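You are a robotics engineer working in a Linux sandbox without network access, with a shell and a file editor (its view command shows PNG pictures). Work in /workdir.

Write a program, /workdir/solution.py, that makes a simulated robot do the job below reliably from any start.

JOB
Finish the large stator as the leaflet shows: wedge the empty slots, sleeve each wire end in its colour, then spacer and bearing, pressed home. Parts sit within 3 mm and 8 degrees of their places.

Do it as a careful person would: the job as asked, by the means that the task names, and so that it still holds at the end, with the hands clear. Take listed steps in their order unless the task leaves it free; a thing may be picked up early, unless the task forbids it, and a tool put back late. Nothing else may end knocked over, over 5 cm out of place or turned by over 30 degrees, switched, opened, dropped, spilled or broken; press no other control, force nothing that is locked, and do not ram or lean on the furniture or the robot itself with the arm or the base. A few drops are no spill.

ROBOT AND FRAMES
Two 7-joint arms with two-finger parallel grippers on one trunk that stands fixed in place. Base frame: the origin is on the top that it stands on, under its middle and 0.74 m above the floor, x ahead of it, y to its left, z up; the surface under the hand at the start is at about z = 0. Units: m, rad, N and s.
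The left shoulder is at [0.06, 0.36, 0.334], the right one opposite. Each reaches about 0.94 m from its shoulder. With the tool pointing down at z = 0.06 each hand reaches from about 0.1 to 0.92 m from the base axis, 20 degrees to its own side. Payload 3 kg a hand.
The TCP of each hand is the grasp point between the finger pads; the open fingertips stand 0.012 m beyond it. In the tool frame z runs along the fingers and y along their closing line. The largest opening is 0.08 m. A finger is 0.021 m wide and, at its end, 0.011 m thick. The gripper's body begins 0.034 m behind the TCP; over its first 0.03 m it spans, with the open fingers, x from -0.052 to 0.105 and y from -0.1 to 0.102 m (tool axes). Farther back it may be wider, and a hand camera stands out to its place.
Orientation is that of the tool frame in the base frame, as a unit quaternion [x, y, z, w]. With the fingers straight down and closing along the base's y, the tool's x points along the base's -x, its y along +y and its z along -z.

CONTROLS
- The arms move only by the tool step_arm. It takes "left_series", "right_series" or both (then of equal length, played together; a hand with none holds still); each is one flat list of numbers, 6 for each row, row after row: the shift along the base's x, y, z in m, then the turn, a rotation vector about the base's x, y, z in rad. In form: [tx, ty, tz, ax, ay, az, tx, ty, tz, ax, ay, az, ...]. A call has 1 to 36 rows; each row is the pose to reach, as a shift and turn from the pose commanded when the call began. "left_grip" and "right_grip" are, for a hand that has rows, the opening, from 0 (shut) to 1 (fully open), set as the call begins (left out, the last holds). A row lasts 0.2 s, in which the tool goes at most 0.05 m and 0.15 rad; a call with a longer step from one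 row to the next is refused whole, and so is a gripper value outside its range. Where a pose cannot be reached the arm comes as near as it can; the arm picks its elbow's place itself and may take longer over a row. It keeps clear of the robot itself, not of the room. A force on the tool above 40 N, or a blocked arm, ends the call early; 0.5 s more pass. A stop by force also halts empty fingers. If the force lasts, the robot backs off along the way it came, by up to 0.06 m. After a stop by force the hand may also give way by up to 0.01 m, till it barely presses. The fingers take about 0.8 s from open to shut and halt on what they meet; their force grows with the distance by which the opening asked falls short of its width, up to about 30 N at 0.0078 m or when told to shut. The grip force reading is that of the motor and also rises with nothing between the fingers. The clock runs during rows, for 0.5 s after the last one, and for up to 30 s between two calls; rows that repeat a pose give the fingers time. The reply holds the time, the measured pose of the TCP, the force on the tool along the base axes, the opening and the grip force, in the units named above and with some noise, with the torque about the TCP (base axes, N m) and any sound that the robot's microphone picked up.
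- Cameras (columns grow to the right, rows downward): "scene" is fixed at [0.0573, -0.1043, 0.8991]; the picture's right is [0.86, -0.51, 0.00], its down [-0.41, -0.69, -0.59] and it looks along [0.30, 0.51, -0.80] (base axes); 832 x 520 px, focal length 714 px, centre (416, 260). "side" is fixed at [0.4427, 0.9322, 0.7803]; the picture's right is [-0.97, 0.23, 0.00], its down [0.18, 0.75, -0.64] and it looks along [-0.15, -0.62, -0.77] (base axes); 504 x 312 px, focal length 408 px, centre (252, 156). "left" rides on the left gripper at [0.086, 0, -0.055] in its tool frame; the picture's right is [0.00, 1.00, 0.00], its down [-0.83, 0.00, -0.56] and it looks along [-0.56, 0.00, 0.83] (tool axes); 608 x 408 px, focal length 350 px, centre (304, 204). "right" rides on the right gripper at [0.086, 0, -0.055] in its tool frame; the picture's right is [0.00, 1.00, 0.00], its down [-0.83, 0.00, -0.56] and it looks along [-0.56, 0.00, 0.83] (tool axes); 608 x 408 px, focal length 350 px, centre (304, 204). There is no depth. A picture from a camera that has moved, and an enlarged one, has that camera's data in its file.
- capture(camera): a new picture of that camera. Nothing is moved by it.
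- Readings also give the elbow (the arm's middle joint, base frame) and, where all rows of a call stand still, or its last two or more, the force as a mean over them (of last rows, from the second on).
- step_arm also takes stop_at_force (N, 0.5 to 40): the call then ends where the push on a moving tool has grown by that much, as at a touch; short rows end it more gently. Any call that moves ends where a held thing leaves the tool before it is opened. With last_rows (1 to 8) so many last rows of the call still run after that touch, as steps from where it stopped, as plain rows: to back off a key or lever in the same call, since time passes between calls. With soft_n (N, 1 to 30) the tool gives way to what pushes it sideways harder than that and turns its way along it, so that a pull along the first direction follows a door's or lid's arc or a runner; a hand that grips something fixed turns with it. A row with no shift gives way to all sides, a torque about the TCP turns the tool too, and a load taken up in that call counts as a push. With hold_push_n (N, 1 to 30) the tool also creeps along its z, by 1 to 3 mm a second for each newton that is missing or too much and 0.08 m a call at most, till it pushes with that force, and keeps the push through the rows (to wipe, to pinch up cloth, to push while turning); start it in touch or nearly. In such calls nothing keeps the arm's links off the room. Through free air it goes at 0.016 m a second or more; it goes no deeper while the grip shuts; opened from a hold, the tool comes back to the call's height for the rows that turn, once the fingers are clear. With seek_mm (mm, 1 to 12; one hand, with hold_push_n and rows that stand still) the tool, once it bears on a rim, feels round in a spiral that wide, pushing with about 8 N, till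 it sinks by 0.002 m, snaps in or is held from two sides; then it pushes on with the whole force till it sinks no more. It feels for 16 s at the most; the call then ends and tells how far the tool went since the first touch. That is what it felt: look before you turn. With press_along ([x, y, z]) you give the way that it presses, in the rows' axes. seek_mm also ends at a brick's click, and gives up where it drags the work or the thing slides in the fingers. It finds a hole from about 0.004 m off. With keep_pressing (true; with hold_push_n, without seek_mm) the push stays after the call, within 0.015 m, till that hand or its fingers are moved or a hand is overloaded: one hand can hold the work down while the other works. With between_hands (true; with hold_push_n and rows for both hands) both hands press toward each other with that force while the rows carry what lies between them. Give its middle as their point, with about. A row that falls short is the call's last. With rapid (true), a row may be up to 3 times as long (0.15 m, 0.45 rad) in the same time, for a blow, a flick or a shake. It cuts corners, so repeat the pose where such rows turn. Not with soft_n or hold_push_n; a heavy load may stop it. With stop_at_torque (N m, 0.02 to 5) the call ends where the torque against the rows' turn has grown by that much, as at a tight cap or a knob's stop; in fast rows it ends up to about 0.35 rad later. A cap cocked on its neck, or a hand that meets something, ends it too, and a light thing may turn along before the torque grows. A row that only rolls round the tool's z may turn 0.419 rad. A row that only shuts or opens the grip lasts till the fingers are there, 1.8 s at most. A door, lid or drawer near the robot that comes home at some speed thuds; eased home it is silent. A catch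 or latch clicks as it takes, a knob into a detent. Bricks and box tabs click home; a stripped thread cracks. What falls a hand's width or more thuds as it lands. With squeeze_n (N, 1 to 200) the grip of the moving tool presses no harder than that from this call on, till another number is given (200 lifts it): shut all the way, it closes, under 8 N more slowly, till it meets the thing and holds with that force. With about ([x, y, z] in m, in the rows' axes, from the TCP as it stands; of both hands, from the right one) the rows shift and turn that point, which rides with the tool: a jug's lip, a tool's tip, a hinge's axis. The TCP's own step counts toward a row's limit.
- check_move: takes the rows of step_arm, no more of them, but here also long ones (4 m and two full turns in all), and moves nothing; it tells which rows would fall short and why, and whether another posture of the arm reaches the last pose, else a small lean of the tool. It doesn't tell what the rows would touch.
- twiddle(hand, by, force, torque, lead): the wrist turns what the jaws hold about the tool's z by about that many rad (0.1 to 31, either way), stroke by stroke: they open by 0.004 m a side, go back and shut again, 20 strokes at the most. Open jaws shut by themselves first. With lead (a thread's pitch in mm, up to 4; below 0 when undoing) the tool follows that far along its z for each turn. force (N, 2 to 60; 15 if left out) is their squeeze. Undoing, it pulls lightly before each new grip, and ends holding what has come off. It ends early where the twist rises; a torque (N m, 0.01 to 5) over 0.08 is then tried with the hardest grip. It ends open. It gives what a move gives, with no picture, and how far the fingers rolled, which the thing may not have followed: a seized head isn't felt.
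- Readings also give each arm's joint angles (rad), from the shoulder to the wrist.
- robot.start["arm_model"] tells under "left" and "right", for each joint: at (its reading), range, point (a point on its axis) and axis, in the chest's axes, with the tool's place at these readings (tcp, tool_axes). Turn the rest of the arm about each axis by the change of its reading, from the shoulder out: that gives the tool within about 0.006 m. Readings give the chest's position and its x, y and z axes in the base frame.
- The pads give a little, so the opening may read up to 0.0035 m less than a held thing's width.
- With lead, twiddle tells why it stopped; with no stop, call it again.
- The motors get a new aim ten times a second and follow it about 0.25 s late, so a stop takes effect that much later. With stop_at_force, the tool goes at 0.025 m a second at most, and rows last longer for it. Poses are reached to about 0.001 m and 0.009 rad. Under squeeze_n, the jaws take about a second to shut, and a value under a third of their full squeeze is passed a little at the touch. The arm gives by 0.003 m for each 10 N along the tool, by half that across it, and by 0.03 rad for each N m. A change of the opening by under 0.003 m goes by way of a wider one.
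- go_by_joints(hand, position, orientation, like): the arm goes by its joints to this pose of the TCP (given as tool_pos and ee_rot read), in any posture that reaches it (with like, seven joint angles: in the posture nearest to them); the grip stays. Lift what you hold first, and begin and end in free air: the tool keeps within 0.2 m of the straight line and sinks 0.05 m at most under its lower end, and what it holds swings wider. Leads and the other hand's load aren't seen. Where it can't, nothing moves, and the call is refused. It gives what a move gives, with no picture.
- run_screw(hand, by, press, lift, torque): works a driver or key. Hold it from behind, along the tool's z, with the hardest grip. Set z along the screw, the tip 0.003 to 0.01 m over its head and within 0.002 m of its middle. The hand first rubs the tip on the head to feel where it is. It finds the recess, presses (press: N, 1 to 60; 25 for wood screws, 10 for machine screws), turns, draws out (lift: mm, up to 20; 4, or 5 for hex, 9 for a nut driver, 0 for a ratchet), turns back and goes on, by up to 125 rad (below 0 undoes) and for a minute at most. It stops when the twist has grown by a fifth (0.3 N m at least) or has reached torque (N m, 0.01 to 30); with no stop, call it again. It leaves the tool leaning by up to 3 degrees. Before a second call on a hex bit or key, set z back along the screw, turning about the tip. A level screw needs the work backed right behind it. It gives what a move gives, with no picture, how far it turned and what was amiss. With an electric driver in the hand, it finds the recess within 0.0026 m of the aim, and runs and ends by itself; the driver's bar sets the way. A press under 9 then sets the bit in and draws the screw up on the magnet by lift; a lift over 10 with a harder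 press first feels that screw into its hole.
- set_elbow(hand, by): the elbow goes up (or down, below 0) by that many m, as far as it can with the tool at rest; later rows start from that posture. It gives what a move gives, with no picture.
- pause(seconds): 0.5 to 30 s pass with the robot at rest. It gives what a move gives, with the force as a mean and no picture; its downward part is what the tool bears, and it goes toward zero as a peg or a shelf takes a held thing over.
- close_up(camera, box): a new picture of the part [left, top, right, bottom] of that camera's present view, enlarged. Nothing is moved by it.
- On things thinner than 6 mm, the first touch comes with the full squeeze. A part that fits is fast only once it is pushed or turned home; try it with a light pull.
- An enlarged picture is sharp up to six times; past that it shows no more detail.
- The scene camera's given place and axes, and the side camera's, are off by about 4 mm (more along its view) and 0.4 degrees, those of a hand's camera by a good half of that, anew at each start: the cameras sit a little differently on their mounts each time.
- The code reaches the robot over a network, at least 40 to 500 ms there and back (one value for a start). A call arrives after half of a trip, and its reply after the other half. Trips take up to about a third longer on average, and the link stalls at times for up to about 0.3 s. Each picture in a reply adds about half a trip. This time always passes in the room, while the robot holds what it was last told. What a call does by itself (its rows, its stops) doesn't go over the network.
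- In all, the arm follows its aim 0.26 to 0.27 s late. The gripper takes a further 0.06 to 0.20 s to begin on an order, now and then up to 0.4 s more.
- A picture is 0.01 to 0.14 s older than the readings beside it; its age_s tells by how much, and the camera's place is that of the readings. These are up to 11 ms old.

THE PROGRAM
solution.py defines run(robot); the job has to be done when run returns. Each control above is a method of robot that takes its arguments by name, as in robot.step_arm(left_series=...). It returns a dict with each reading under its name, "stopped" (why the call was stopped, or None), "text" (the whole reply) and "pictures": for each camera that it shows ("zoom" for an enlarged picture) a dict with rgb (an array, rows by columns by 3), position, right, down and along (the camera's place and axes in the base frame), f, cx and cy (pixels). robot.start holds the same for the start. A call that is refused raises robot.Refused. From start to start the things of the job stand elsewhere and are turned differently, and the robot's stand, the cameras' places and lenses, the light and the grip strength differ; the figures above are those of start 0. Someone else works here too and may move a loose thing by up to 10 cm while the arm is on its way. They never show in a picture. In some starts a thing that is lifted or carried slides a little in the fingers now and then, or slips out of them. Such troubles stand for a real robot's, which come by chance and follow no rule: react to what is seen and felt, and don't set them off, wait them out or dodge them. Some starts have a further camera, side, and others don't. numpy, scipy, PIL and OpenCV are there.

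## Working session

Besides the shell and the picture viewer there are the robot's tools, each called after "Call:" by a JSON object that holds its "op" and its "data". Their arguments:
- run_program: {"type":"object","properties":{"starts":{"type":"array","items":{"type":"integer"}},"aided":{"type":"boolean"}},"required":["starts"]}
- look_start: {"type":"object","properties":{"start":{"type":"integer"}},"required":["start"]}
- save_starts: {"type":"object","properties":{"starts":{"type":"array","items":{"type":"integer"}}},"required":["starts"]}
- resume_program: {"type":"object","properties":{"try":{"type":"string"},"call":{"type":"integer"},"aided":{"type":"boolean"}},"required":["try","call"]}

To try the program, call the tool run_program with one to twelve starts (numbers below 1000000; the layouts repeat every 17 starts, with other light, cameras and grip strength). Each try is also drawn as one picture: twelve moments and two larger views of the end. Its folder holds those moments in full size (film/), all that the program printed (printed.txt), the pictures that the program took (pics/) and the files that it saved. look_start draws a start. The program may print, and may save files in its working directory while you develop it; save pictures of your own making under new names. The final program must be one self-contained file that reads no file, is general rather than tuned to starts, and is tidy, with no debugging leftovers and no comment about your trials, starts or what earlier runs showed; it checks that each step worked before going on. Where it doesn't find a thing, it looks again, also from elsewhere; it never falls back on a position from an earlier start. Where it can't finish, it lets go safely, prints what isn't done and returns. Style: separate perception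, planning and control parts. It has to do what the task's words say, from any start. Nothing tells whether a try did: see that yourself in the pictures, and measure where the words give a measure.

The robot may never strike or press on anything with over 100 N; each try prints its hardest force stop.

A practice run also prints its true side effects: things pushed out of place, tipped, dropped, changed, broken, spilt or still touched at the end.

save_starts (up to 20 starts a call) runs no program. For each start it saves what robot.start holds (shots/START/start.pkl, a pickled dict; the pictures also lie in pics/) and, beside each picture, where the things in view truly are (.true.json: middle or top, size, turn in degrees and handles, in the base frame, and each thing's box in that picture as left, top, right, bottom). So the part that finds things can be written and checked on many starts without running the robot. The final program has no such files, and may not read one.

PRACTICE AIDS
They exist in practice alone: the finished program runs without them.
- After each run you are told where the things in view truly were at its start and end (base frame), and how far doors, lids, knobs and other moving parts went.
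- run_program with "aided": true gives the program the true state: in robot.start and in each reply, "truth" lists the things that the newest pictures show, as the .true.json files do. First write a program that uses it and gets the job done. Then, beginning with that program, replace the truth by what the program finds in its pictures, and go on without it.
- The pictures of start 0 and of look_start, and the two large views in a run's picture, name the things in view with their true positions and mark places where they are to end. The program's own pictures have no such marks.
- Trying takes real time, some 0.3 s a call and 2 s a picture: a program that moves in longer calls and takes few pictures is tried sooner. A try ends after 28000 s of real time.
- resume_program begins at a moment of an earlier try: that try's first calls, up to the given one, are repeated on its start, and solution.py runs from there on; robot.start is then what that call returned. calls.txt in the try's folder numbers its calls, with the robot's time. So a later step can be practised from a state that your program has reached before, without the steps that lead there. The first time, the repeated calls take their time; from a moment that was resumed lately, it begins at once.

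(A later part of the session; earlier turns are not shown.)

```bash
cd /workdir; cat src/20_find.py
```

```text
# ==========================================================================
# Perception: the things of the job
# ==========================================================================

FIXED = 1e-6           # the prior of a number that is not to be fitted
GOOD_STATOR = 0.35     # the least edge score of the stator
WORK_RADIUS = 0.45     # the parts are sought this far round the stator


def ring_distance(u, v, inner, outer):
    return np.abs(np.hypot(u, v) - (inner + outer) / 2) - (outer - inner) / 2


def match_shape(picture, colour, height, distance, size, step, yaws=(0.0,), count=4, scene=None):
    """The best places (score, pose) where a colour fills a level shape and not its surroundings.

    distance(u, v) is the signed distance from the shape's outline; size bounds the shape.
    With a scene, the height is that over its ground, and only the table round the stator counts.
    """
    xs, ys = np.arange(0.0, 0.75, step), np.arange(-0.45, 0.90, step)
    points = grid(xs, ys, [height]).reshape(len(xs), len(ys), 3)
    if scene is not None:
        points[..., 2] += scene.ground(points)
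    seen = picture.is_colour(colour, points)
    x, y = np.meshgrid(span(size + 8 * step, step), span(size + 8 * step, step), indexing='ij')
    scores, best_yaw = np.full(seen.shape, -np.inf), np.zeros(seen.shape)
    for yaw in yaws:
        away = distance(x * np.cos(yaw) + y * np.sin(yaw), y * np.cos(yaw) - x * np.sin(yaw)) / step
        inside, around = away < 0, (away > 1.5) & (away < 7)
        score = cv2.filter2D(seen, -1, inside / inside.sum() - around / around.sum(), borderType=cv2.BORDER_CONSTANT)
        best_yaw[score > scores] = yaw
        scores = np.maximum(scores, score)
    if scene is not None:
        scores[np.linalg.norm(points[..., :2] - scene.stator[:2, 3], axis=-1) > WORK_RADIUS] = -np.inf
        if scene.leaflet is not None:
            u, v, _ = np.moveaxis(carried(np.linalg.inv(scene.leaflet), points), -1, 0)
            scores[(u > 0) & (np.abs(v) < LEAFLET_WIDTH / 2)] = -np.inf
    matches = []
    for _ in range(count):
        i, j = np.unravel_index(scores.argmax(), scores.shape)
        matches.append((scores[i, j], shift(xs[i], ys[j], points[i, j, 2] - height) @ turn(z=best_yaw[i, j])))
        scores[np.hypot(*np.meshgrid(xs - xs[i], ys - ys[j], indexing='ij')) < size] = -np.inf
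    return matches


def find_stator(picture):
    """The large stator: a copper ring whose rim, wedges and collars lie as in the model."""
    matches = match_shape(picture, 'copper', WINDING_TOP, lambda u, v: ring_distance(u, v, 24 * MM, 49 * MM),
                          50 * MM, 2 * MM)
    views = {picture: stator_edges()[::2]}
    score, frame = best(search_level(views, frame, 6 * MM, MM, span(45 * DEG, 3 * DEG)) for _, frame in matches)
    log('stator score',round(score,2)) #DBG
    return frame if score > GOOD_STATOR else None


def find_leaflet(picture, stator):
    """The middle of the foot of the leaflet behind the stator, with x pointing into it."""
    def table_round_foot(u, v):
        inward = np.minimum(u, LEAFLET_WIDTH / 2 - np.abs(v))
        return np.where((u > 16 * MM) | (inward < -16 * MM), np.nan, inward)

    matches = match_shape(picture, 'table', 0.0, table_round_foot, LEAFLET_WIDTH / 2 + 20 * MM, 3 * MM,
                          span(40 * DEG, 1.5 * DEG), 3)
    0 and log('leaflet',[(round(s,2),f[:2,3].round(3)) for s,f in matches]) #DBG
    matches = [frame for score, frame in matches
               if score > 0.6 and carried(np.linalg.inv(frame), stator[:3, 3])[0] < -STATOR_RADIUS]
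    return min(matches, key=lambda frame: gap(frame, stator), default=None)


def colour_share(picture, part):
    """The share of the part's body, or of its top if it is a ring or a standing wedge, that shows its colour."""
    shape = part.shape
    if shape in RINGS:
        points = arc((0, 0, 0), (shape.width + shape.bore) / 4)[:, :3]
    else:
        depths = np.linspace(0, 2, 3) * MM if shape is WEDGE and part.upright else np.linspace(6, 24, 7) * MM
        points = grid([0.0], span(0.15 * shape.width, 0.15 * shape.width), -depths)
    return picture.is_colour(part.colour, carried(part.pose, points)).mean()


def find_racks(picture, stator):
    """The wooden racks round the stator, and the wedges and sleeves that stand in them."""
    matches = match_shape(picture, 'wood', RACK_TOP - MM,
                          lambda u, v: box_distance(u, v, RACK_LENGTH / 2, RACK_WIDTH / 2),
                          RACK_LENGTH / 2 + 4 * MM, 2 * MM, np.arange(0, 180, 3) * DEG)
    0 and log('racks',[(round(s,2),f[:2,3].round(3)) for s,f in matches]) #DBG
    outline = np.vstack([line((-RACK_LENGTH / 2, s * RACK_WIDTH / 2, 0), (RACK_LENGTH / 2, s * RACK_WIDTH / 2, 0), 30)
                         for s in (-1, 1)]
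                        + [line((s * RACK_LENGTH / 2, -RACK_WIDTH / 2, 0), (s * RACK_LENGTH / 2, RACK_WIDTH / 2, 0), 12)
                           for s in (-1, 1)]) + [0, 0, RACK_TOP - MM, 0, 0, 0]
    racks, parts = [], []
    for score, rack in matches:
        if score < 0.55 or not 0.09 < gap(rack, stator) < WORK_RADIUS:
            continue
        _, rack = refine({picture: outline}, rack, [3 * MM, 3 * MM, FIXED, FIXED, FIXED, 3 * DEG],
                         (4 * MM, 3 * MM, 2 * MM))
        racks.append(rack)
        for station in RACK_STATIONS:
            guesses = [Part(shape, colour, rack @ shift(station + dx, dy, shape.stored))
                       for shape, colour in [(WEDGE, 'white')] + [(SLEEVE, colour) for colour in SLEEVE_COLOURS]
                       for dx, dy in grid(span(2 * MM, MM), span(2 * MM, 2 * MM))]
            shares = [colour_share(picture, guess) - 10 * gap(guess.pose, rack @ shift(station)) for guess in guesses]
            0 and log('  station',{c:round(max(s for s,g in zip(shares,guesses) if g.colour==c),2) for c in ('white',)+SLEEVE_COLOURS}) #DBG
            if max(shares) > 0.6:
                parts.append(guesses[np.argmax(shares)])
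    return racks, parts


def guess_flat(picture, scene, shape, colour):
    """Guesses at where a ring lies flat."""
    matches = match_shape(picture, colour, shape.length,
                          lambda u, v: ring_distance(u, v, shape.bore / 2 + 0.5 * MM, shape.width / 2 - 0.5 * MM),
                          shape.width / 2, MM, count=8, scene=scene)
    return [Part(shape, colour, frame @ shift(z=shape.length)) for score, frame in matches if score > 0.3]


def guess_lying(picture, scene, shape, colour):
    """Guesses at where a part lies on its side."""
    matches = match_shape(picture, colour, shape.thickness / 2,
                          lambda u, v: box_distance(u, v, shape.length / 2, shape.width / 2),
                          max(shape.length, shape.width) / 2 + 2 * MM, MM, np.arange(0, 180, 10) * DEG, 5, scene)
    log('  lying?',colour,[(round(s,2),f[:3,3].round(3)) for s,f in matches]) #DBG
    on_its_side = shift(shape.length / 2, 0, shape.thickness / 2) @ turn(y=np.pi / 2)
    return [Part(shape, colour, frame @ on_its_side) for score, frame in matches if score > 0.25]


def find_ring(picture, scene, shape, colour):
    """The spacer or the bearing, if it lies flat on the bare table."""
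    views = {picture: np.vstack([arc((0, 0, 0), shape.width / 2, 36), arc((0, 0, 0), shape.bore / 2, 24)])}
    candidates = [(0.62, None)]
    for part in guess_flat(picture, scene, shape, colour):
        score, part.pose = search_level(views, part.pose, 4 * MM, 0.5 * MM)
        if not scene.ground(carried(part.pose, views[picture][:, :3])).any():
            candidates.append((score * colour_share(picture, part), part))
    return best(candidates)[1]


def find_bare_spots(picture, stator):
    """Places near the stator where a hand's breadth of the table is bare."""
    spots = grid(span(0.25, 0.05), span(0.25, 0.05), [0.0]) + stator[:3, 3] * [1, 1, 0]
    patch = grid(span(40 * MM, 4 * MM), span(40 * MM, 4 * MM), [0.0])
    return [pose(spot) for spot in spots[picture.is_colour('table', spots[:, None] + patch).mean(1) > 0.97]]


def read_overview(picture, scene):
    """Put the leaflet, racks, waiting parts and bare spots that a picture from above shows into the scene."""
    leaflet = find_leaflet(picture, scene.stator)
    scene.leaflet = scene.leaflet if leaflet is None else leaflet
    scene.racks, scene.parts = find_racks(picture, scene.stator)
    rings = [find_ring(picture, scene, SPACER, 'brass'), find_ring(picture, scene, BEARING, 'steel')]
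    scene.parts += [ring for ring in rings if ring]
    scene.spots = find_bare_spots(picture, scene.stator)
```

```bash
cd /workdir; cat src/25_measure.py
```

```text
def calibrate(pictures, stator):
    """The stator's pose and the camera's mount, from pictures of the stator from several sides."""
    edges = stator_edges()
    stator = shift(z=-stator[2, 3]) @ stator
    sigma = np.array([10 * MM, 10 * MM, FIXED, FIXED, FIXED, 5 * DEG] + [3 * MM] * 3 + [0.3 * DEG] * 3)

    def model(numbers, picture):
        picture.camera = picture.given @ nudge(numbers[6:])
        return placed(stator @ nudge(numbers), edges)

    rough = [search_level({picture: edges[::2]}, stator, 9 * MM, 0.75 * MM, span(3 * DEG, 1.5 * DEG))[1]
             for picture in pictures]
    seen = [picture.project(carried(frame, edges[::10, :3])) for picture, frame in zip(pictures, rough)]

    def gaps(numbers):
        points = [model(numbers, picture)[::10, :3] for picture in pictures]
        return np.concatenate([(picture.project(at) - pixels).ravel() / picture.scale(at).mean() / (3 * MM)
                               for picture, at, pixels in zip(pictures, points, seen)] + [numbers / sigma])

    numbers = least_squares(gaps, np.zeros(12), x_scale=sigma, loss='soft_l1').x
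    numbers = fit_edges(pictures, model, sigma, np.array([2, 1.5, 1, 0.7, 0.5, 0.4]) * MM, numbers)
    score = min(edge_score(picture, model(numbers, picture)) for picture in pictures)
    log('calibrate',(numbers*1e3).round(2),[round(float(edge_score(p, model(numbers, p))),2) for p in pictures]) #DBG
    if score < GOOD_STATOR:
        raise Setback('the stator is not where it was seen')
    return stator @ nudge(numbers), nudge(numbers[6:])


def measure_stator(picture, stator):
    """The stator's pose from close by."""
    edges = stator_edges()
    edges = edges[picture.shows(placed(stator, edges)[:, :3], 8)]
    if len(edges) < 40:
        raise Setback('the stator is out of view')
    _, frame = search_level({picture: edges[::2]}, stator, 6 * MM, 0.75 * MM, span(4 * DEG, 2 * DEG))
    score, frame = refine({picture: edges}, frame, [MM, MM, 0.5 * MM, FIXED, FIXED, DEG])
    log('  stator',round(score,2),((frame-stator)[:3,3]*1e3).round(2),round(frame[2,3]*1e3,2),(rotation_between(stator,frame)/DEG).round(2)[2]) #DBG
    show('stator',picture,placed(frame,edges)) #DBG
    if score < GOOD_STATOR:
        raise Setback('the stator is not where it was seen')
    return frame


def views_of(pictures, shape, frame, depth=WEDGE.length):
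    """The edges that a part at this pose would show in each picture.  A wedge shows down to that depth."""
    eyes = {picture: carried(np.linalg.inv(frame), picture.camera[:3, 3]) for picture in pictures}
    return {picture: wedge_edges(eye, depth) if shape is WEDGE else tube_edges(shape, eye)
            for picture, eye in eyes.items()}


def measure_part(pictures, part):
    """The pose of a part that is about to be gripped.  With a second picture its height is measured too."""
    shape, frame, first = part.shape, part.pose, len(pictures) == 1
    depth = WEDGE.stored - RACK_TOP if part.upright else WEDGE.length
    if first:
        yaws = span(6 * DEG, 3 * DEG) if shape is WEDGE or not part.upright else (0.0,)
        _, frame = search_level(views_of(pictures, shape, frame, depth), frame, 7 * MM, 0.35 * MM, yaws)
    if part.upright:
        turns = [FIXED] * 3 if shape in RINGS else [DEG, DEG, 2 * DEG if shape is WEDGE else FIXED]
    else:
        turns = [2 * DEG, FIXED, FIXED]
    score, frame = refine(views_of(pictures, shape, frame, depth), frame, [MM, MM, 0.05 * MM if first else MM] + turns)
    share = colour_share(pictures[0], Part(shape, part.colour, frame))
    log('  part',part.colour,round(score,2),round(share,2),((frame-part.pose)[:3,3]*1e3).round(2),(rotation_between(part.pose,frame)/DEG).round(2)) #DBG
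    show('part',pictures[-1],placed(frame,views_of(pictures,shape,frame,depth)[pictures[-1]])) #DBG
    if score < 0.35 or share < 0.5:
        raise Setback('the part is not where it was seen')
    return frame


def measure_loose(pictures, guess):
    """The (score, part) that fits best near a guess.

    It may be turned, or lie end for end.  With several pictures, it may also lean, or lie nearer or
    farther along the first picture's line of sight.
    """
    shape, middle = guess.shape, guess.middle
    if len(pictures) == 1:
        offsets, leans = grid(span(7 * MM, MM), span(7 * MM, MM), [0.0]), [0.0]
    else:
        sight = middle[:3, 3] - pictures[0].camera[:3, 3]
        offsets = grid(span(3 * MM, MM), span(3 * MM, MM), span(21 * MM, 1.5 * MM))
        offsets[:, :2] += offsets[:, 2:] * sight[:2] / sight[2]
        leans = span(36 * DEG, 12 * DEG)
    yaws = np.arange(0, 180, 30) * DEG if guess.upright else span(15 * DEG, 5 * DEG)

    def fitted(flip):
        trials = [yawed(middle, yaw) @ turn(y=lean + flip) @ shift(z=shape.length / 2) for yaw in yaws for lean in leans]
        _, frame = best(search_shifts(views_of(pictures, shape, trial), trial, offsets, 0.4 * MM) for trial in trials)
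        give = FIXED if len(pictures) == 1 else 1
        sigma = [2 * MM, 2 * MM, 2 * MM * give, 4 * DEG, 6 * DEG * give, 6 * DEG * give if shape is WEDGE else FIXED]
        return refine(views_of(pictures, shape, frame), frame, sigma, np.array([1.5, 1.2, 0.8, 0.6, 0.4]) * MM)

    fits = [fitted(flip) for flip in (0, np.pi)[:1 + (shape is WEDGE)]]
    score, frame = best(fits)
    part = Part(shape, guess.colour, frame)
    share = np.mean([colour_share(picture, part) for picture in pictures])
    log('  loose',len(pictures),guess.colour,[round(s,2) for s,_ in fits],round(share,2),part.middle[:3,3].round(4),'axis',frame[:3,2].round(2),'y',frame[:3,1].round(2)) #DBG
    [show('loose',p,placed(frame,e)) for p,e in views_of(pictures,shape,frame).items()] #DBG
    part.pose = levelled(part.middle) @ shift(z=shape.length / 2)
    return score * share, part


def levelled(frame):
    """The frame with whichever of its axes is nearly upright set quite upright."""
    axis = frame[:3, np.abs(frame[2, :3]).argmax()]
    error = np.cross(axis * np.sign(axis[2]), [0, 0, 1])
    return pose(frame[:3, 3], turn(*error)[:3, :3] @ frame[:3, :3]) if np.linalg.norm(error) < 7 * DEG else frame


def measure_held(picture, tool, part, held, opening):
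    """How a part that sat like this in the tool sits there now.

    Between the fingers it can slide along its length, and swing about the line between the pads.
    """
    shape = part.shape
    pivot = shift(*carried(held, np.array([0, 0, -min(5 * MM, shape.length / 2)])))

    def moved(slide, swing, aside=0.0, lean=0.0):
        return pivot @ shift(y=aside) @ turn(lean, swing) @ np.linalg.inv(pivot) @ held @ shift(z=slide)

    def edges_at(trial):
        edges = views_of([picture], shape, tool @ trial)[picture]
        _, y, z = carried(trial, edges[:, :3]).T
        return edges[(z > 18 * MM) | (np.abs(y) < opening / 2 - 0.4 * MM)]      # the pads hide the rest

    def fitted(slide, swing):
        edges = edges_at(moved(slide, swing))
        step = fit_edges([picture], lambda numbers, _: placed(tool @ moved(*numbers + [slide, swing, 0, 0]), edges),
                         [0.3 * MM, 2 * DEG, 0.4 * MM, 0.5 * DEG], np.array([1.0, 0.8, 0.6, 0.4]) * MM)
        found = moved(*step + [slide, swing, 0, 0])
        return edge_score(picture, placed(tool @ found, edges)), found

    slides, trials = span(8 * MM, 0.4 * MM), []
    for swing in span(40 * DEG, DEG):
        frame = tool @ moved(0, swing)
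        scores = picture.edge_scores(placed(frame, edges_at(moved(0, swing))), slides[:, None] * frame[:3, 2], 0.2 * MM)
        trials.append((scores.max(), (slides[scores.argmax()], swing)))
    unchanged, changed = fitted(0.0, 0.0), fitted(*best(trials)[1])
    score, found = best([unchanged, (changed[0] - 0.1, changed[1])])
    log('  held',part.colour,*[(round(s,2),((f-held)[:3,3]*1e3).round(2),(rotation_between(held,f)/DEG).round(1)) for s,f in(unchanged,changed)]) #DBG
    show('held',picture,placed(tool@found,edges_at(found))) #DBG
    if score < 0.2:
        raise Setback('the part is not seen in the fingers')
    return found


def find_seats(pictures, stator):
    """The seats in the order of the job, with each wire's colour read from its collar."""
    def share(colour, angle):
        points = carried(stator @ turn(z=angle), arc((SLEEVE.radius, 0, COLLAR_TOP), 4 * MM)[:, :3])
        return sum(picture.is_colour(colour, points).mean() for picture in pictures)

    shares = {colour: [share(colour, angle) for angle in WIRE_ANGLES] for colour in SLEEVE_COLOURS}
    log('collars',{c:np.round(s,1).tolist() for c,s in shares.items()}) #DBG
    colours = max(permutations(SLEEVE_COLOURS), key=lambda order: sum(shares[c][k] for k, c in enumerate(order)))
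    return ([Seat(WEDGE, 'white', angle) for angle in SLOT_ANGLES[::3]]
            + [Seat(SLEEVE, colour, angle) for colour, angle in zip(colours, WIRE_ANGLES)]
            + [Seat(SPACER, 'brass', 0.0), Seat(BEARING, 'steel', 0.0)])


def seat_state(pictures, stator, seat):
    """What the pictures show of a seat.  Whether a ring is home cannot be seen."""
    shape, candidates = seat.shape, []
    play = grid(span(0.6 * MM, 0.3 * MM), span(0.6 * MM, 0.3 * MM), [0.0])
    for top in np.arange(shape.home, shape.entry + shape.length - MM, 0.5 * MM):
        frame = seat.pose(stator, top)
        views = views_of(pictures, shape, frame, min(top - shape.entry, WEDGE.length))
        share = np.mean([colour_share(picture, Part(shape, seat.colour, frame)) for picture in pictures])
        score = share * search_shifts(views, frame, play, 0.15 * MM)[0]
        candidates.append((score, 'home' if top < shape.home + 1.2 * MM else 'on'))
    score, state = best((score * (1 if state == 'home' else 0.8), state) for score, state in candidates)
    log('  seat',seat,round(score,2),state) #DBG
    if score < (0.45 if shape is WEDGE else 0.2):
        return 'empty'
    return 'on' if shape in RINGS else state
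```

```bash
cd /workdir; cat src/30_plan.py
```

```text
# ==========================================================================
# Planning: kinematics, free room, and the choice of hand, grasp and posture
# ==========================================================================

DOWN = pose(axes=np.diag([-1.0, 1.0, -1.0]))
FULL_OPENING = 0.08
TRAVEL_HEIGHT = 0.18        # of the TCP between strokes
SHORT_STROKE = 0.05
APPROACH, LETTING_GO = 10 * MM, 6 * MM      # by how much the fingers then stand wider than the part
TALLEST, FARTHEST = 0.28, 0.64              # height and depth allowed for where the table has not been searched
FINGERTIP, FINGERTIP_FLAT = 12 * MM, 6.5 * MM
TIP_RADIUS, TIP_CENTRE = 11 * MM, 1.5 * MM  # of the circle that a fingertip's outline comes near
HOVER = 2.5 * MM            # a stroke that ends in a touch is planned to this far above it
YAWS = np.arange(0, 360, 10) * DEG
TILTS = np.array([0, 6, -6, 12, -12, 18, -18, 23, -23, 30, -30, 40, -40, 50, -50]) * DEG
SIDE_TILTS = np.array([-45, -50, -55, -60, 65, 70]) * DEG
ELBOW_SWINGS = (0.0, 0.7, -0.7, 1.5, -1.5)
# Postures from folded ahead to turned outward, with the shoulder edge-on to the work.  Any way may lead over them.
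FOLDED = np.array([(0.6, -0.8, 0.0, 2.45, 0.0, 1.4, -0.8), (0.0, -0.8, 0.0, 2.45, 0.0, 1.4, -0.8),
                   (-1.2, -0.8, 0.0, 2.45, 0.0, 1.4, -0.8), (0.0, 0.2, -1.3, 1.8, 0.2, 1.3, -0.8),
                   (0.85, 0.25, -2.15, 1.95, 0.2, 1.3, -0.8)])
PARKED = {'left': FOLDED[-1], 'right': FOLDED[1]}
LEAST_ROOM = 0.3            # of the margin wished for

# Low and high corners in the tool frame: body, block, plug, camera rod, camera, camera's back, wrist.
HAND_BODY = np.array([((-33, -103, -110), (33, 101, -34)), ((-54, -19, -85), (-30, 19, -45)),
                      ((-54, -45, -85), (-30, -19, -53)), ((30, -18, -75), (75, 18, -51)),
                      ((75, -14, -75), (106, 14, -49)), ((30, -20, -110), (112, 20, -62)),
                      ((-45, -45, -170), (45, 100, -110))]) * MM


def hand_boxes(opening, load=None):
    """The hand's body, its fingers at this opening, and the corners of what they hold."""
    gape, boxes = opening / 2 / MM, []
    for side in (-1, 1):
        for half, thick, back, front in ((6.5, 11, 8, 12), (10.5, 11, -8, 8), (10.5, 27, -40, -8)):
            ys = sorted((side * gape, side * (gape + thick)))
            boxes.append(((-half, ys[0], back), (half, ys[1], front)))
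    if load is not None:
        boxes.append((load.min(0) / MM, load.max(0) / MM))
    return np.concatenate([HAND_BODY, np.array(boxes) * MM])


class Chain:
    """The kinematics of one arm, for many postures at once."""

    def __init__(self, start, hand):
        model = start['arm_model'][hand]
        chest = pose(start['chest position'], np.array(start['chest axes']).T)
        self.zero = np.array(model['at'])
        self.low, self.high = np.array(model['range']).T
        self.low[1] = max(self.low[1], -1.4)      # leaning back farther, the arm comes too near its own foot
        self.points = carried(chest, np.array(model['point']))
        self.axes = np.array(model['axis']) @ chest[:3, :3].T
        self.axes /= np.linalg.norm(self.axes, axis=1, keepdims=True)
        self.tool = chest @ pose(model['tcp'], Rotation.from_matrix(np.array(model['tool_axes']).T).as_matrix())
        self.twists = np.zeros((7, 4, 4))
        self.twists[:, :3, :3] = np.cross(np.eye(3), self.axes[:, None])
        self.twists[:, :3, 3] = np.cross(self.points, self.axes)

    def forward(self, postures):
        """The tool's poses, and a point and the direction of each joint's axis."""
        angles = (postures - self.zero).T[..., None, None]
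        links = np.eye(4) + np.sin(angles) * self.twists[:, None] + (1 - np.cos(angles)) * (self.twists @ self.twists)[:, None]
        for j in range(1, 7):
            links[j] = links[j - 1] @ links[j]
        points = np.einsum('jnab,jb->nja', links[..., :3, :], np.c_[self.points, np.ones(7)])
        return links[6] @ self.tool, points, np.einsum('jnab,jb->nja', links[..., :3, :3], self.axes)

    def inverse(self, goals, postures, steps):
        """Postures near the given ones for these tool poses, and whether each got there."""
        postures, errors, busy = postures.copy(), np.ones(len(goals)), np.arange(len(goals))
        for _ in range(steps):
            tools, points, axes = self.forward(postures[busy])
            twist = goals[busy, :3, :3] @ tools[:, :3, :3].transpose(0, 2, 1)
            angle = np.arccos(np.clip((np.trace(twist, 0, 1, 2) - 1) / 2, -0.999, 1))
            twist = (twist[:, [2, 0, 1], [1, 2, 0]] - twist[:, [1, 2, 0], [2, 0, 1]]) / np.sinc(angle / np.pi)[:, None] / 2
            error = np.c_[goals[busy, :3, 3] - tools[:, :3, 3], 0.3 * twist]
            errors[busy] = np.linalg.norm(error, axis=1) + (angle > 1)
            weights = np.sqrt(np.clip(self.slack(postures[busy]) / 0.15, 0.2, 1))
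            slopes = np.concatenate([np.cross(axes, tools[:, None, :3, 3] - points), 0.3 * axes], 2) * weights[..., None]
            step = slopes @ np.linalg.solve(slopes.transpose(0, 2, 1) @ slopes + 1e-4 * np.eye(6), error[..., None])
            step = step[..., 0] * weights
            step /= np.maximum(1, np.abs(step).max(1, keepdims=True) / 0.5)
            before, postures[busy] = postures[busy], np.clip(postures[busy] + step, self.low + 0.012, self.high - 0.012)
            busy = busy[np.abs(postures[busy] - before).max(1) > 0.0005]
            if not len(busy):
                break
        return postures, errors < MM

    def slack(self, postures):
        return np.minimum(postures - self.low, self.high - postures)

    def seeds(self, goals):
        """For each goal, first guesses with the elbow swung to several sides, and some by chance."""
        hand = np.sign(self.axes[0, 2])
        offset = goals[:, :2, 3] - 0.2 * goals[:, :2, 2] - self.points[0, :2]
        heading = hand * np.arctan2(offset[:, 1], offset[:, 0])
        roll = heading - hand * np.arctan2(-goals[:, 1, 0], -goals[:, 0, 0])
        middle = (self.low[6] + self.high[6]) / 2
        seeds = np.tile([0, -0.3, 0, 2.5, 0, 0.9, 0], (len(goals), len(ELBOW_SWINGS), 1))
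        seeds[..., 0], seeds[..., 2] = heading[:, None] - np.array(ELBOW_SWINGS), np.array(ELBOW_SWINGS) * hand
        seeds[..., 6] = ((roll - middle + np.pi) % (2 * np.pi) - np.pi + middle)[:, None]
        chance = np.random.default_rng(0).uniform(self.low, self.high, (len(goals), min(12, 2 + 100 // len(goals)), 7))
        chance[..., 0], chance[..., 3] = heading[:, None] - chance[..., 2] * hand, 2.5
        return np.clip(np.concatenate([seeds, chance], 1), self.low + 0.1, self.high - 0.1)

    def spheres(self, postures):
        """Spheres (centre and radius) round the arm from its shoulder to its elbow, and from there to its hand."""
        tools, points, axes = self.forward(postures)

        def along(first, last, radius, count):
            centres = first[:, None] + np.linspace(0, 1, count)[:, None] * (last - first)[:, None]
            return np.concatenate([centres, np.full(centres.shape[:2] + (1,), radius)], 2)

        shoulder, elbow, wrist = points[:, 1], points[:, 3], points[:, 5]
        flange = tools[:, :3, 3] - 0.16 * tools[:, :3, 2]
        upper = [along(shoulder - 0.07 * axes[:, 1], shoulder + 0.07 * axes[:, 1], 0.062, 4),
                 along(shoulder, points[:, 2], 0.062, 6)]
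        middle, beside = (elbow + 2 * wrist) / 3, 0.08 * axes[:, 5]
        lower = [along(elbow, middle, 0.062, 5), along(middle + 0.6 * beside, wrist + beside, 0.05, 3),
                 along(wrist, flange - 0.085 * tools[:, :3, 2], 0.056, 2),
                 along(flange, flange - 0.045 * tools[:, :3, 2], 0.048, 2)]
        return np.concatenate(upper, 1), np.concatenate(lower, 1)

    def foot(self):
        """Spheres round the arm's foot and column, with the distance that the robot keeps from them."""
        x, y, _ = self.points[0]
        return np.array([[x + dx, y, z, radius] for dx, z, radius in (
            (0, 0.0, 0.104), (0, 0.04, 0.104), (0, 0.08, 0.10), (0, 0.12, 0.094), (0, 0.16, 0.07), (0, 0.20, 0.07),
            (0, 0.24, 0.07), (0, 0.28, 0.07), (-0.05, 0.02, 0.12), (-0.1, 0.02, 0.11))])


def spheres(points, radius, margin):
    """Obstacles are rows of a centre, a radius and the margin wished for round it."""
    points = np.asarray(points, float).reshape(-1, 3)
    return np.c_[points, np.broadcast_to(radius, len(points)), np.full(len(points), margin)]


def obstacles_of(scene, aim=None):
    """Spheres round all that is known on the table, but for the part, wire or shaft at the aim."""
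    groups = [spheres([(0.0, 0, z) for z in (0.0, 0.04, 0.08)], 0.055, 15 * MM),
              spheres([(-0.01 - 0.1 * z, 0, z) for z in np.arange(0.1, 0.8, 0.01)], np.linspace(0.04, 0.07, 70), 15 * MM)]
    if scene.stator is None:
        return np.vstack(groups)
    posts = [spheres(carried(part.middle, grid([0.0], [0.0], span(part.shape.length / 2 - 2 * MM, 4 * MM))),
                     part.shape.width / 2, 12 * MM) for part in scene.parts if part.shape not in RINGS]
    posts += [spheres(carried(part.middle, arc((0, 0, 0), part.shape.width / 2 - 5 * MM, 8)[:, :3]), 6 * MM, 12 * MM)
              for part in scene.parts if part.shape in RINGS]
    for rack in scene.racks:
        if not any(part.shape is WEDGE and gap(part.pose, rack) < RACK_LENGTH / 2 for part in scene.parts):
            posts += [spheres(carried(rack, grid([station], [0.0], PEG_TOP - np.arange(2, 12, 3) * MM)), 2 * MM, 7 * MM)
                      for station in RACK_STATIONS]
    for angle in WIRE_ANGLES:
        heights = np.arange(78, 115, 3) * MM
        sleeved = any(seat.shape is SLEEVE and seat.angle == angle and seat.state != 'empty' for seat in scene.seats)
        posts.append(spheres(carried(scene.stator @ turn(z=angle), grid([SLEEVE.radius], [0.0], heights)),
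                             np.where(sleeved & (heights < SLEEVE.home), SLEEVE.width / 2, MM), 7 * MM))
    posts.append(spheres(carried(scene.stator, grid([0.0], [0.0], np.arange(81, 110, 4) * MM)), 6 * MM, 7 * MM))
    groups += [post for post in posts
               if aim is None or np.linalg.norm(post[:, :2].mean(0) - aim[:2, 3]) > 5 * MM]
    disc = grid(span(60 * MM, 6 * MM), span(60 * MM, 6 * MM), [WINDING_TOP - 4 * MM])
    groups.append(spheres(carried(scene.stator, disc[np.hypot(*disc[:, :2].T) < 56 * MM]), 4 * MM, 3 * MM))
    wall = np.vstack([arc((0, 0, z), STATOR_RADIUS - 6 * MM, 40)[:, :3] for z in np.arange(20, 61, 10) * MM])
    groups.append(spheres(carried(scene.stator, wall), 7 * MM, 8 * MM))
    nest = grid(span(NEST_DEPTH / 2 - 6 * MM, 8.5 * MM), span(NEST_WIDTH / 2 - 6 * MM, 8.5 * MM), [NEST_TOP - 7 * MM])
    groups.append(spheres(carried(scene.stator, nest[np.hypot(*nest[:, :2].T) > 45 * MM]), 8 * MM, 4 * MM))
    for rack in scene.racks:
        board = grid(span(72 * MM, 9 * MM), span(14 * MM, 7 * MM), [RACK_TOP / 2])
        groups.append(spheres(carried(rack, board), RACK_TOP / 2 + MM, 4 * MM))
    if scene.leaflet is not None:
        y, rise = grid(span(LEAFLET_WIDTH / 2 + 0.015, 0.015), np.linspace(0, 1, 21)).T
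        face = np.c_[rise * LEAFLET_LEAN + 16 * MM, y, rise * LEAFLET_HEIGHT - 8 * MM]
        groups.append(spheres(carried(scene.leaflet, face), 20 * MM, 16 * MM))
    return np.vstack(groups)


def room_round_boxes(tools, boxes, obstacles):
    """For each tool pose, the least distance of its boxes from an obstacle, in margins."""
    obstacles = np.broadcast_to(obstacles, (len(tools),) + obstacles.shape[-2:])
    local = ((obstacles[..., :3] - tools[:, None, :3, 3]) @ tools[:, :3, :3]).astype(np.float32)
    distance = np.inf
    for low, high in boxes.astype(np.float32):
        outside = local - np.clip(local, low, high)
        distance = np.minimum(distance, np.einsum('ijk,ijk->ij', outside, outside))
    return ((np.sqrt(distance) - obstacles[..., 3]) / obstacles[..., 4]).min(1, initial=1.0)


@dataclass
class Stroke:
    """A way straight down to a pose: the pose above it, and the posture in which the arm starts there."""
    hand: str
    low: np.ndarray
    high: np.ndarray
    posture: np.ndarray
    cost: float
    index: int      # of its low pose among those asked for


def cheapest_first(plans):
    return sorted(plans, key=lambda plan: plan.cost)


class Planner:
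    def __init__(self, start, scene):
        self.scene = scene
        self.chains = {hand: Chain(start, hand) for hand in HANDS}
        self.postures = {hand: np.array(start[f'{hand}_joint angles']) for hand in HANDS}
        self.failed = []
        self.feet = np.vstack([chain.foot() for chain in self.chains.values()])
        self.idle_arm = {hand: np.concatenate(self.chains[other].spheres(PARKED[other][None]), 1)[0]
                         for hand, other in zip(HANDS, HANDS[::-1])}

    def headroom(self, points):
        """How far these points are from the table, from unsearched things on it, and from the wall behind it."""
        floor, wall = TALLEST, FARTHEST
        if self.scene.leaflet is not None:
            floor = TALLEST * (np.linalg.norm(points[..., :2] - self.scene.stator[:2, 3], axis=-1) > WORK_RADIUS + 0.1)
            wall = max(wall, self.scene.leaflet[0, 3] + LEAFLET_DEPTH - 20 * MM)
        return np.minimum(points[..., 2] - floor, wall - points[..., 0])

    def hand_room(self, tools, boxes, obstacles, least_margin=MM):
        """Free room round the hand, in margins up to 1, from the things, the arms' feet and the table."""
        obstacles = np.vstack([obstacles, spheres(self.feet[:, :3], self.feet[:, 3], 15 * MM)])
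        obstacles[:, 4] = np.maximum(obstacles[:, 4], least_margin)
        obstacles = obstacles[cdist(obstacles[:, :3], tools[:, :3, 3]).min(1) - obstacles[:, 3] < 0.23]
        room = np.concatenate([room_round_boxes(tools[k:k + 200], boxes, obstacles) for k in range(0, len(tools), 200)])
        for k, box in enumerate(boxes):
            corners = grid(*box.T) @ tools[:, :3, :3].transpose(0, 2, 1) + tools[:, None, :3, 3]
            margin = max(least_margin, 12 * MM if k < len(HAND_BODY) else MM)
            room = np.minimum(room, self.headroom(corners).min(1) / margin)
        return room

    def arm_room(self, hand, postures, obstacles):
        """Free room round the arm's links, and between its hand and its own upper arm."""
        chain, margin = self.chains[hand], 30 * MM
        upper, lower = chain.spheres(postures)
        links = np.concatenate([upper[:, -2:], lower], 1)
        obstacles = np.vstack([obstacles[::5, :4], self.feet, self.idle_arm[hand] + [0, 0, 0, 25 * MM]])
        distance = (cdist(links[..., :3].reshape(-1, 3), obstacles[:, :3]) - obstacles[:, 3]).min(1)
        distance = np.minimum(distance.reshape(links.shape[:2]), self.headroom(links)) - links[..., 3]
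        shoulder, wrist = upper[:, :7, None], lower[:, None, 4:] + [0, 0, 0, 15 * MM]
        own = np.linalg.norm(shoulder[..., :3] - wrist[..., :3], axis=-1) - shoulder[..., 3] - wrist[..., 3]
        upper = np.concatenate([upper, np.full(upper.shape[:2] + (1,), margin)], 2)
        return np.minimum(np.minimum(distance.min(1), own.min((1, 2))) / margin,
                          room_round_boxes(chain.forward(postures)[0], HAND_BODY, upper))

    def strokes(self, hand, lows, opening, aim=None, shortest=SHORT_STROKE):
        """The best stroke down to each of these poses that has one, the best of all first."""
        chain, obstacles, lows = self.chains[hand], obstacles_of(self.scene, aim), np.array(lows)
        room = self.hand_room(lows, hand_boxes(opening), obstacles) if len(lows) else np.zeros(0)
        clear = np.flatnonzero(room > LEAST_ROOM)
        if not len(clear):
            return []
        seeds = chain.seeds(lows[clear])
        postures, index = seeds.reshape(-1, 7), np.repeat(clear, seeds.shape[1])
        room, slack, found = room[index], np.full(len(index), np.inf), {}
        for rise, onward in ((0.0, 0.0), (0.5, 0.0), (1.0, 0.0), (1.0, 0.5), (1.0, 1.0)):
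            goals = lows[index]
            goals[:, 2, 3] += rise * shortest
            goals[:, 2, 3] += onward * np.maximum(TRAVEL_HEIGHT - goals[:, 2, 3], 0)
            before = postures
            postures, there = chain.inverse(goals, postures, 12 if rise else 40)
            there &= (np.abs(postures - before).max(1) < 0.7) | (rise == 0)
            if there.any():
                room[there] = np.minimum(room[there], self.arm_room(hand, postures[there], obstacles))
            stretch = np.linalg.norm(chain.forward(postures)[1][:, 5] - chain.points[1], axis=1)
            slack = np.min([slack, chain.slack(postures).min(1), 8 * (0.72 - stretch)], 0)
            keep = there & (room > LEAST_ROOM)
            if not keep.any():
                break
            postures, goals, index, room, slack = (array[keep] for array in (postures, goals, index, room, slack))
            if rise == 1:
                costs = (4 * (1 - room) + 2 * np.clip(1 - slack / 0.25, 0, 1) ** 2 + 1.5 * (1 - onward)
                         + 0.4 * np.abs(postures[:, 2]) + np.maximum(np.abs(postures[:, 4]) - 1.2, 0)
                         + 0.05 * np.abs(postures - self.postures[hand]).sum(1) + self.doubts(hand, lows[index], postures))
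                for k, goal, posture, cost in zip(index, goals, postures, costs):
                    if k not in found or cost < found[k].cost:
                        found[k] = Stroke(hand, lows[k], goal, posture, cost, k)
        return cheapest_first(found.values())

    def doubts(self, hand, lows, postures):
        """The extra cost of strokes that are like those that have failed."""
        return sum(3.0 * (np.linalg.norm(lows[:, :3, 3] - stroke.low[:3, 3], axis=1) < 0.02)
                   * (np.abs(postures - stroke.posture).max(1) < 0.5) for stroke in self.failed if stroke.hand == hand)

    def route(self, hand, start, goal, boxes):
        """Postures to go through, by straight lines in the joints, or None: the shortest way on a roadmap."""
        chain, obstacles = self.chains[hand], obstacles_of(self.scene)

        def rooms(postures):
            tools = chain.forward(postures)[0]
            return self.hand_room(tools, boxes, obstacles, 20 * MM), self.arm_room(hand, postures, obstacles), tools[:, 2, 3]

        ends = np.array([start, goal])
        end_hand, end_arm, _ = rooms(ends)

        def fit(postures):
            hand_room, arm_room, height = rooms(postures)
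            wanted = (end_hand - 0.1 + 2 * cdist(postures, ends, 'chebyshev')).min(1)
            return (hand_room >= np.minimum(wanted, 0.95)) & (arm_room >= min(end_arm.min() - 0.1, 0.6)), height

        def clear(one, other):
            good, height = fit(np.linspace(one, other, int(np.abs(other - one).max() / 0.05) + 3))
            return good.all() and height.min() > min(height[0], height[-1]) - 0.03

        random = np.random.default_rng(0)
        for count in (0, 60, 500):
            shares = np.clip(random.uniform(-0.5, 1.5, (count, 1)), 0, 1)
            nodes = start + shares * (goal - start) + random.normal(size=(count, 7)) * random.uniform(0.05, 0.6, (count, 1))
            nodes = np.clip(np.vstack([FOLDED, nodes]), chain.low + 0.03, chain.high - 0.03)
            way = shortest_way(np.vstack([ends, nodes[fit(nodes)[0]]]), clear)
            if way:
                return way
        return None


def shortest_way(nodes, clear):
    """The shortest way from the first node to the second, or None.  Its legs are checked as they are needed."""
    lengths, checked = cdist(nodes, nodes) + 0.5, set()
    for _ in range(300):
        before, path = dijkstra(lengths, indices=1, return_predecessors=True)[1], [0]
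        if before[0] < 0:
            break
        while path[-1] != 1:
            path.append(before[path[-1]])
        for leg in zip(path, path[1:]):
            if leg not in checked and not clear(*nodes[list(leg)]):
                lengths[leg] = lengths[leg[::-1]] = 0
                break
            checked.add(leg)
        else:
            return list(nodes[path[1:]])
    return None


@dataclass
class Grip:
    """How the tool holds a part."""
    held: np.ndarray      # the part's pose in the tool frame
    width: float
    hover: float          # over zero where the fingertips go down till they touch the ground
    cost: float = 0.0


@dataclass
class Transfer:
    """How a part gets from one place to another."""
    part: Part
    grip: Grip
    pick: Stroke
    place: Stroke
    cost: float


def fingertips(tilt, roll=0.0):
    """The tool's pose, leaning about the closing line, that has the centre of the fingertips at the origin."""
    return turn(y=tilt) @ turn(x=roll) @ DOWN @ shift(z=-TIP_CENTRE)


def grips(shape):
    """The grips on a part's top end from which it can be fitted: from above, and from the side for one that lies."""
    sides = [(shape.width, turn())] + [(shape.thickness, turn(z=np.pi / 2))] * (shape is WEDGE)
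    result = []
    for tilt in TILTS:
        rise = max(0.0, FINGERTIP * (np.cos(tilt) - 1) + FINGERTIP_FLAT * abs(np.sin(tilt)))
        result += [Grip(np.linalg.inv(side @ shift(z=shape.hold + rise) @ turn(y=tilt) @ DOWN), width, 0.0, 3 * abs(tilt))
                   for width, side in sides]
    for tilt in SIDE_TILTS:
        centre = shift(np.sign(tilt) * max(TIP_RADIUS - shape.thickness / 2, 3 * MM), 0, -min(shape.length / 2, 6 * MM))
        result.append(Grip(np.linalg.inv(centre @ fingertips(tilt)), shape.width, HOVER, 1 + 3 * abs(tilt)))
    return result


def symmetries(shape):
    return np.array([turn(z=yaw) for yaw in ((0, np.pi) if shape is WEDGE else YAWS)])


def plan_picks(planner, hand, part, grip):
    """Strokes that take the part in this grip, with the fingers closing level."""
    poses = part.pose @ symmetries(part.shape)
    if part.shape is not WEDGE:
        poses = np.vstack([poses, poses @ shift(z=-part.shape.length) @ turn(y=np.pi)])
    tools = shift(z=grip.hover) @ poses @ np.linalg.inv(grip.held)
    usable = (np.abs(tools[:, 2, 1]) < 6 * DEG) & (tools[:, 2, 2] < -0.5) & (part.upright != bool(grip.hover))
    return planner.strokes(hand, tools[usable], grip.width + APPROACH, part.middle)


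def plan_places(planner, hand, seat, grip):
    """Strokes that bring a part in this grip into its seat."""
    target = seat.pose(planner.scene.stator, seat.shape.release)
    tools = target @ symmetries(seat.shape) @ np.linalg.inv(grip.held)
    return planner.strokes(hand, tools, grip.width + LETTING_GO, target)


def plan_transfer(planner, parts, seat, active):
    """The best way to take one of these like parts to the seat, or None.  The active hand is preferred."""
    options = [(grip.cost + 2.5 * (hand != active), hand, grip) for hand in HANDS for grip in grips(seat.shape)]
    transfers = []
    for handicap, hand, grip in sorted(options, key=lambda option: option[0]):
        if transfers and transfers[0].cost < handicap + 1:
            break
        picks = [(part, pick) for part in parts for pick in plan_picks(planner, hand, part, grip)[:2]
                 if not transfers or handicap + pick.cost < transfers[0].cost]
        places = plan_places(planner, hand, seat, grip) if picks else []
        for part, pick in picks if places else []:
            place = min(places, key=lambda stroke: stroke.cost + 0.1 * np.abs(stroke.posture - pick.posture).sum())
            transfers.append(Transfer(part, grip, pick, place, handicap + pick.cost + place.cost))
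        transfers = cheapest_first(transfers)
    return transfers[0] if transfers else None


def order_seats(planner, seats):
    """The seats with the slots that are hardest for a grip from the side first: a fallen wedge gets the easiest."""
    def ease(seat):
        costs = [(grip.hover, grip.cost + stroke.cost) for hand in HANDS for grip in grips(WEDGE)
                 for stroke in plan_places(planner, hand, seat, grip)[:1]]
        return [-min((cost for hover, cost in costs if hover == kind), default=np.inf) for kind in (HOVER, 0.0)]

    slots = [seat for seat in seats if seat.shape is WEDGE]
    return sorted(slots, key=ease) + seats[len(slots):]


def plan_rough_picks(planner, hand, part):
    """Pairs of a grip and a stroke that get hold of a part in a tight place anyhow, the best first.

    The yaw, tilt and roll of the tool, and where it grips, are drawn by chance and bred for free room.
    """
    shape, random = part.shape, np.random.default_rng(len(planner.failed))
    corners, obstacles = box_round(part.pose, shape), obstacles_of(planner.scene, part.middle)
    bottom = max(corners[:, 2].min(), planner.scene.ground(part.middle[:3, 3]) - 2 * MM)
    spare = max(corners[:, 2].max() - bottom - WEDGE.thickness, 0)
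    pairs = []
    for axis, width in zip(part.pose[:3, :3].T, (shape.thickness, shape.width, shape.length)):
        if abs(axis[2]) > 0.6:
            continue
        across = np.ptp(corners @ [-axis[1], axis[0], 0])
        limits = np.array([45 * DEG if shape in RINGS and part.upright else 12 * DEG, 55 * DEG,
                           min(spare / 0.05, 10 * DEG), min(across / 2, 10 * MM), max(spare - 5 * MM, 0)])
        base = shift(*part.middle[:2, 3], bottom + HOVER + TIP_RADIUS) @ turn(z=np.arctan2(-axis[0], axis[1]))

        def tools_for(draws):
            return np.array([base @ turn(z=yaw + np.pi * (half > 0)) @ shift(along, 0, abs(lift) + abs(roll) * (width / 2 + 16 * MM))
                             @ fingertips(tilt, roll) for yaw, tilt, roll, along, lift, half in draws * np.r_[limits, 1]])

        draws = random.uniform(-1, 1, (1200, 6))
        for _ in range(4):
            room = planner.hand_room(tools_for(draws), hand_boxes(width + APPROACH), obstacles)
            draws = draws[np.argsort(-np.minimum(room, 0.7), kind='stable')[:200]]
            draws = np.vstack([draws, np.clip(np.repeat(draws[:80], 8, 0) + random.normal(0, 0.12, (640, 6)), -1, 1)])
        for stroke in planner.strokes(hand, tools_for(draws[:200]), width + APPROACH, part.middle):
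            cost = np.abs(draws[stroke.index, 1:5]) @ [1.5, 1, 1, 1] + (width == shape.length)
            pairs.append((Grip(np.linalg.inv(shift(z=-HOVER) @ stroke.low) @ part.pose, width, HOVER, cost), stroke))
    return sorted(pairs, key=lambda pair: pair[0].cost + pair[1].cost)


def plan_put_downs(planner, part, grip, pick):
    """Strokes that set a part on a bare spot of the table as it was picked, but for its heading."""
    tool = shift(z=-grip.hover) @ pick.low
    bottom = box_round(tool @ grip.held, part.shape)[:, 2].min()
    tool = shift(*-(tool @ grip.held @ shift(z=-part.shape.length / 2))[:2, 3], HOVER - bottom) @ tool
    tools = [spot @ turn(z=yaw) @ tool for spot in planner.scene.spots for yaw in YAWS[::3]]
    return planner.strokes(pick.hand, tools, grip.width + APPROACH)


def plan_relocation(planner, part, seat, active):
    """The best way to move a part to a bare spot from where it can be taken to the seat, or None."""
    options = [(grip.cost + pick.cost + 2.5 * (hand != active), grip, pick)
               for hand in HANDS for grip, pick in plan_rough_picks(planner, hand, part)[:1]]
    for cost, grip, pick in sorted(options, key=lambda option: option[0]):
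        puts, transfers = plan_put_downs(planner, part, grip, pick), []
        for put in puts[:len(puts) // 2 + 1:len(puts) // 24 + 1]:
            moved = Part(part.shape, part.colour, shift(z=-HOVER) @ put.low @ grip.held)
            onward = plan_transfer(planner, [moved], seat, pick.hand)
            if onward:
                transfers.append(Transfer(part, grip, pick, put, cost + put.cost + onward.cost))
            if len(transfers) > 3:
                break
        if transfers:
            return cheapest_first(transfers)[0]
    return None


def plan_press(planner, seat, active):
    """The best stroke that brings the fingertips down on the part in a seat, or None."""
    shape = seat.shape
    top = seat.pose(planner.scene.stator, shape.home + HOVER + TIP_RADIUS)
    point = top @ shift(5 * MM, 0, 2 * MM) if shape is WEDGE else top      # clear of the windings
    for hand in sorted(HANDS, key=lambda hand: hand != active):
        tilts = np.repeat(TILTS[:11], len(symmetries(shape)))
        tools = [point @ symmetry @ fingertips(tilt) for tilt in TILTS[:11] for symmetry in symmetries(shape)]
        strokes = planner.strokes(hand, tools, shape.straddle, top)
        if strokes:
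            return min(strokes, key=lambda stroke: stroke.cost + 4 * abs(tilts[stroke.index]))
    return None


def plan_views(planner, hand, camera, point, distances):
    """Places at these distances from which the hand's camera sees the point from sides that differ widely."""
    views = []

    def unhidden(tool):
        sight = np.linspace(point, (tool @ camera)[:3, 3], 30)[2:]
        return (planner.scene.ground(sight) < sight[:, 2]).all()

    def likeness(stroke):
        return sum(2 * max(0, 2 - np.linalg.norm(rotation_between(view.high, stroke.high))) ** 2 for view in views)

    for distance in distances:
        back = pose(-carried(camera, np.array([0, 0, distance])))
        tools = [pose(point) @ turn(z=yaw) @ turn(y=tilt) @ DOWN @ back for yaw in YAWS[::2] for tilt in (0, 20 * DEG)]
        strokes = planner.strokes(hand, [tool for tool in tools if unhidden(tool)], FULL_OPENING, shortest=0)
        if strokes:
            views.append(min(strokes, key=lambda stroke: stroke.cost + likeness(stroke)))
    return views
```

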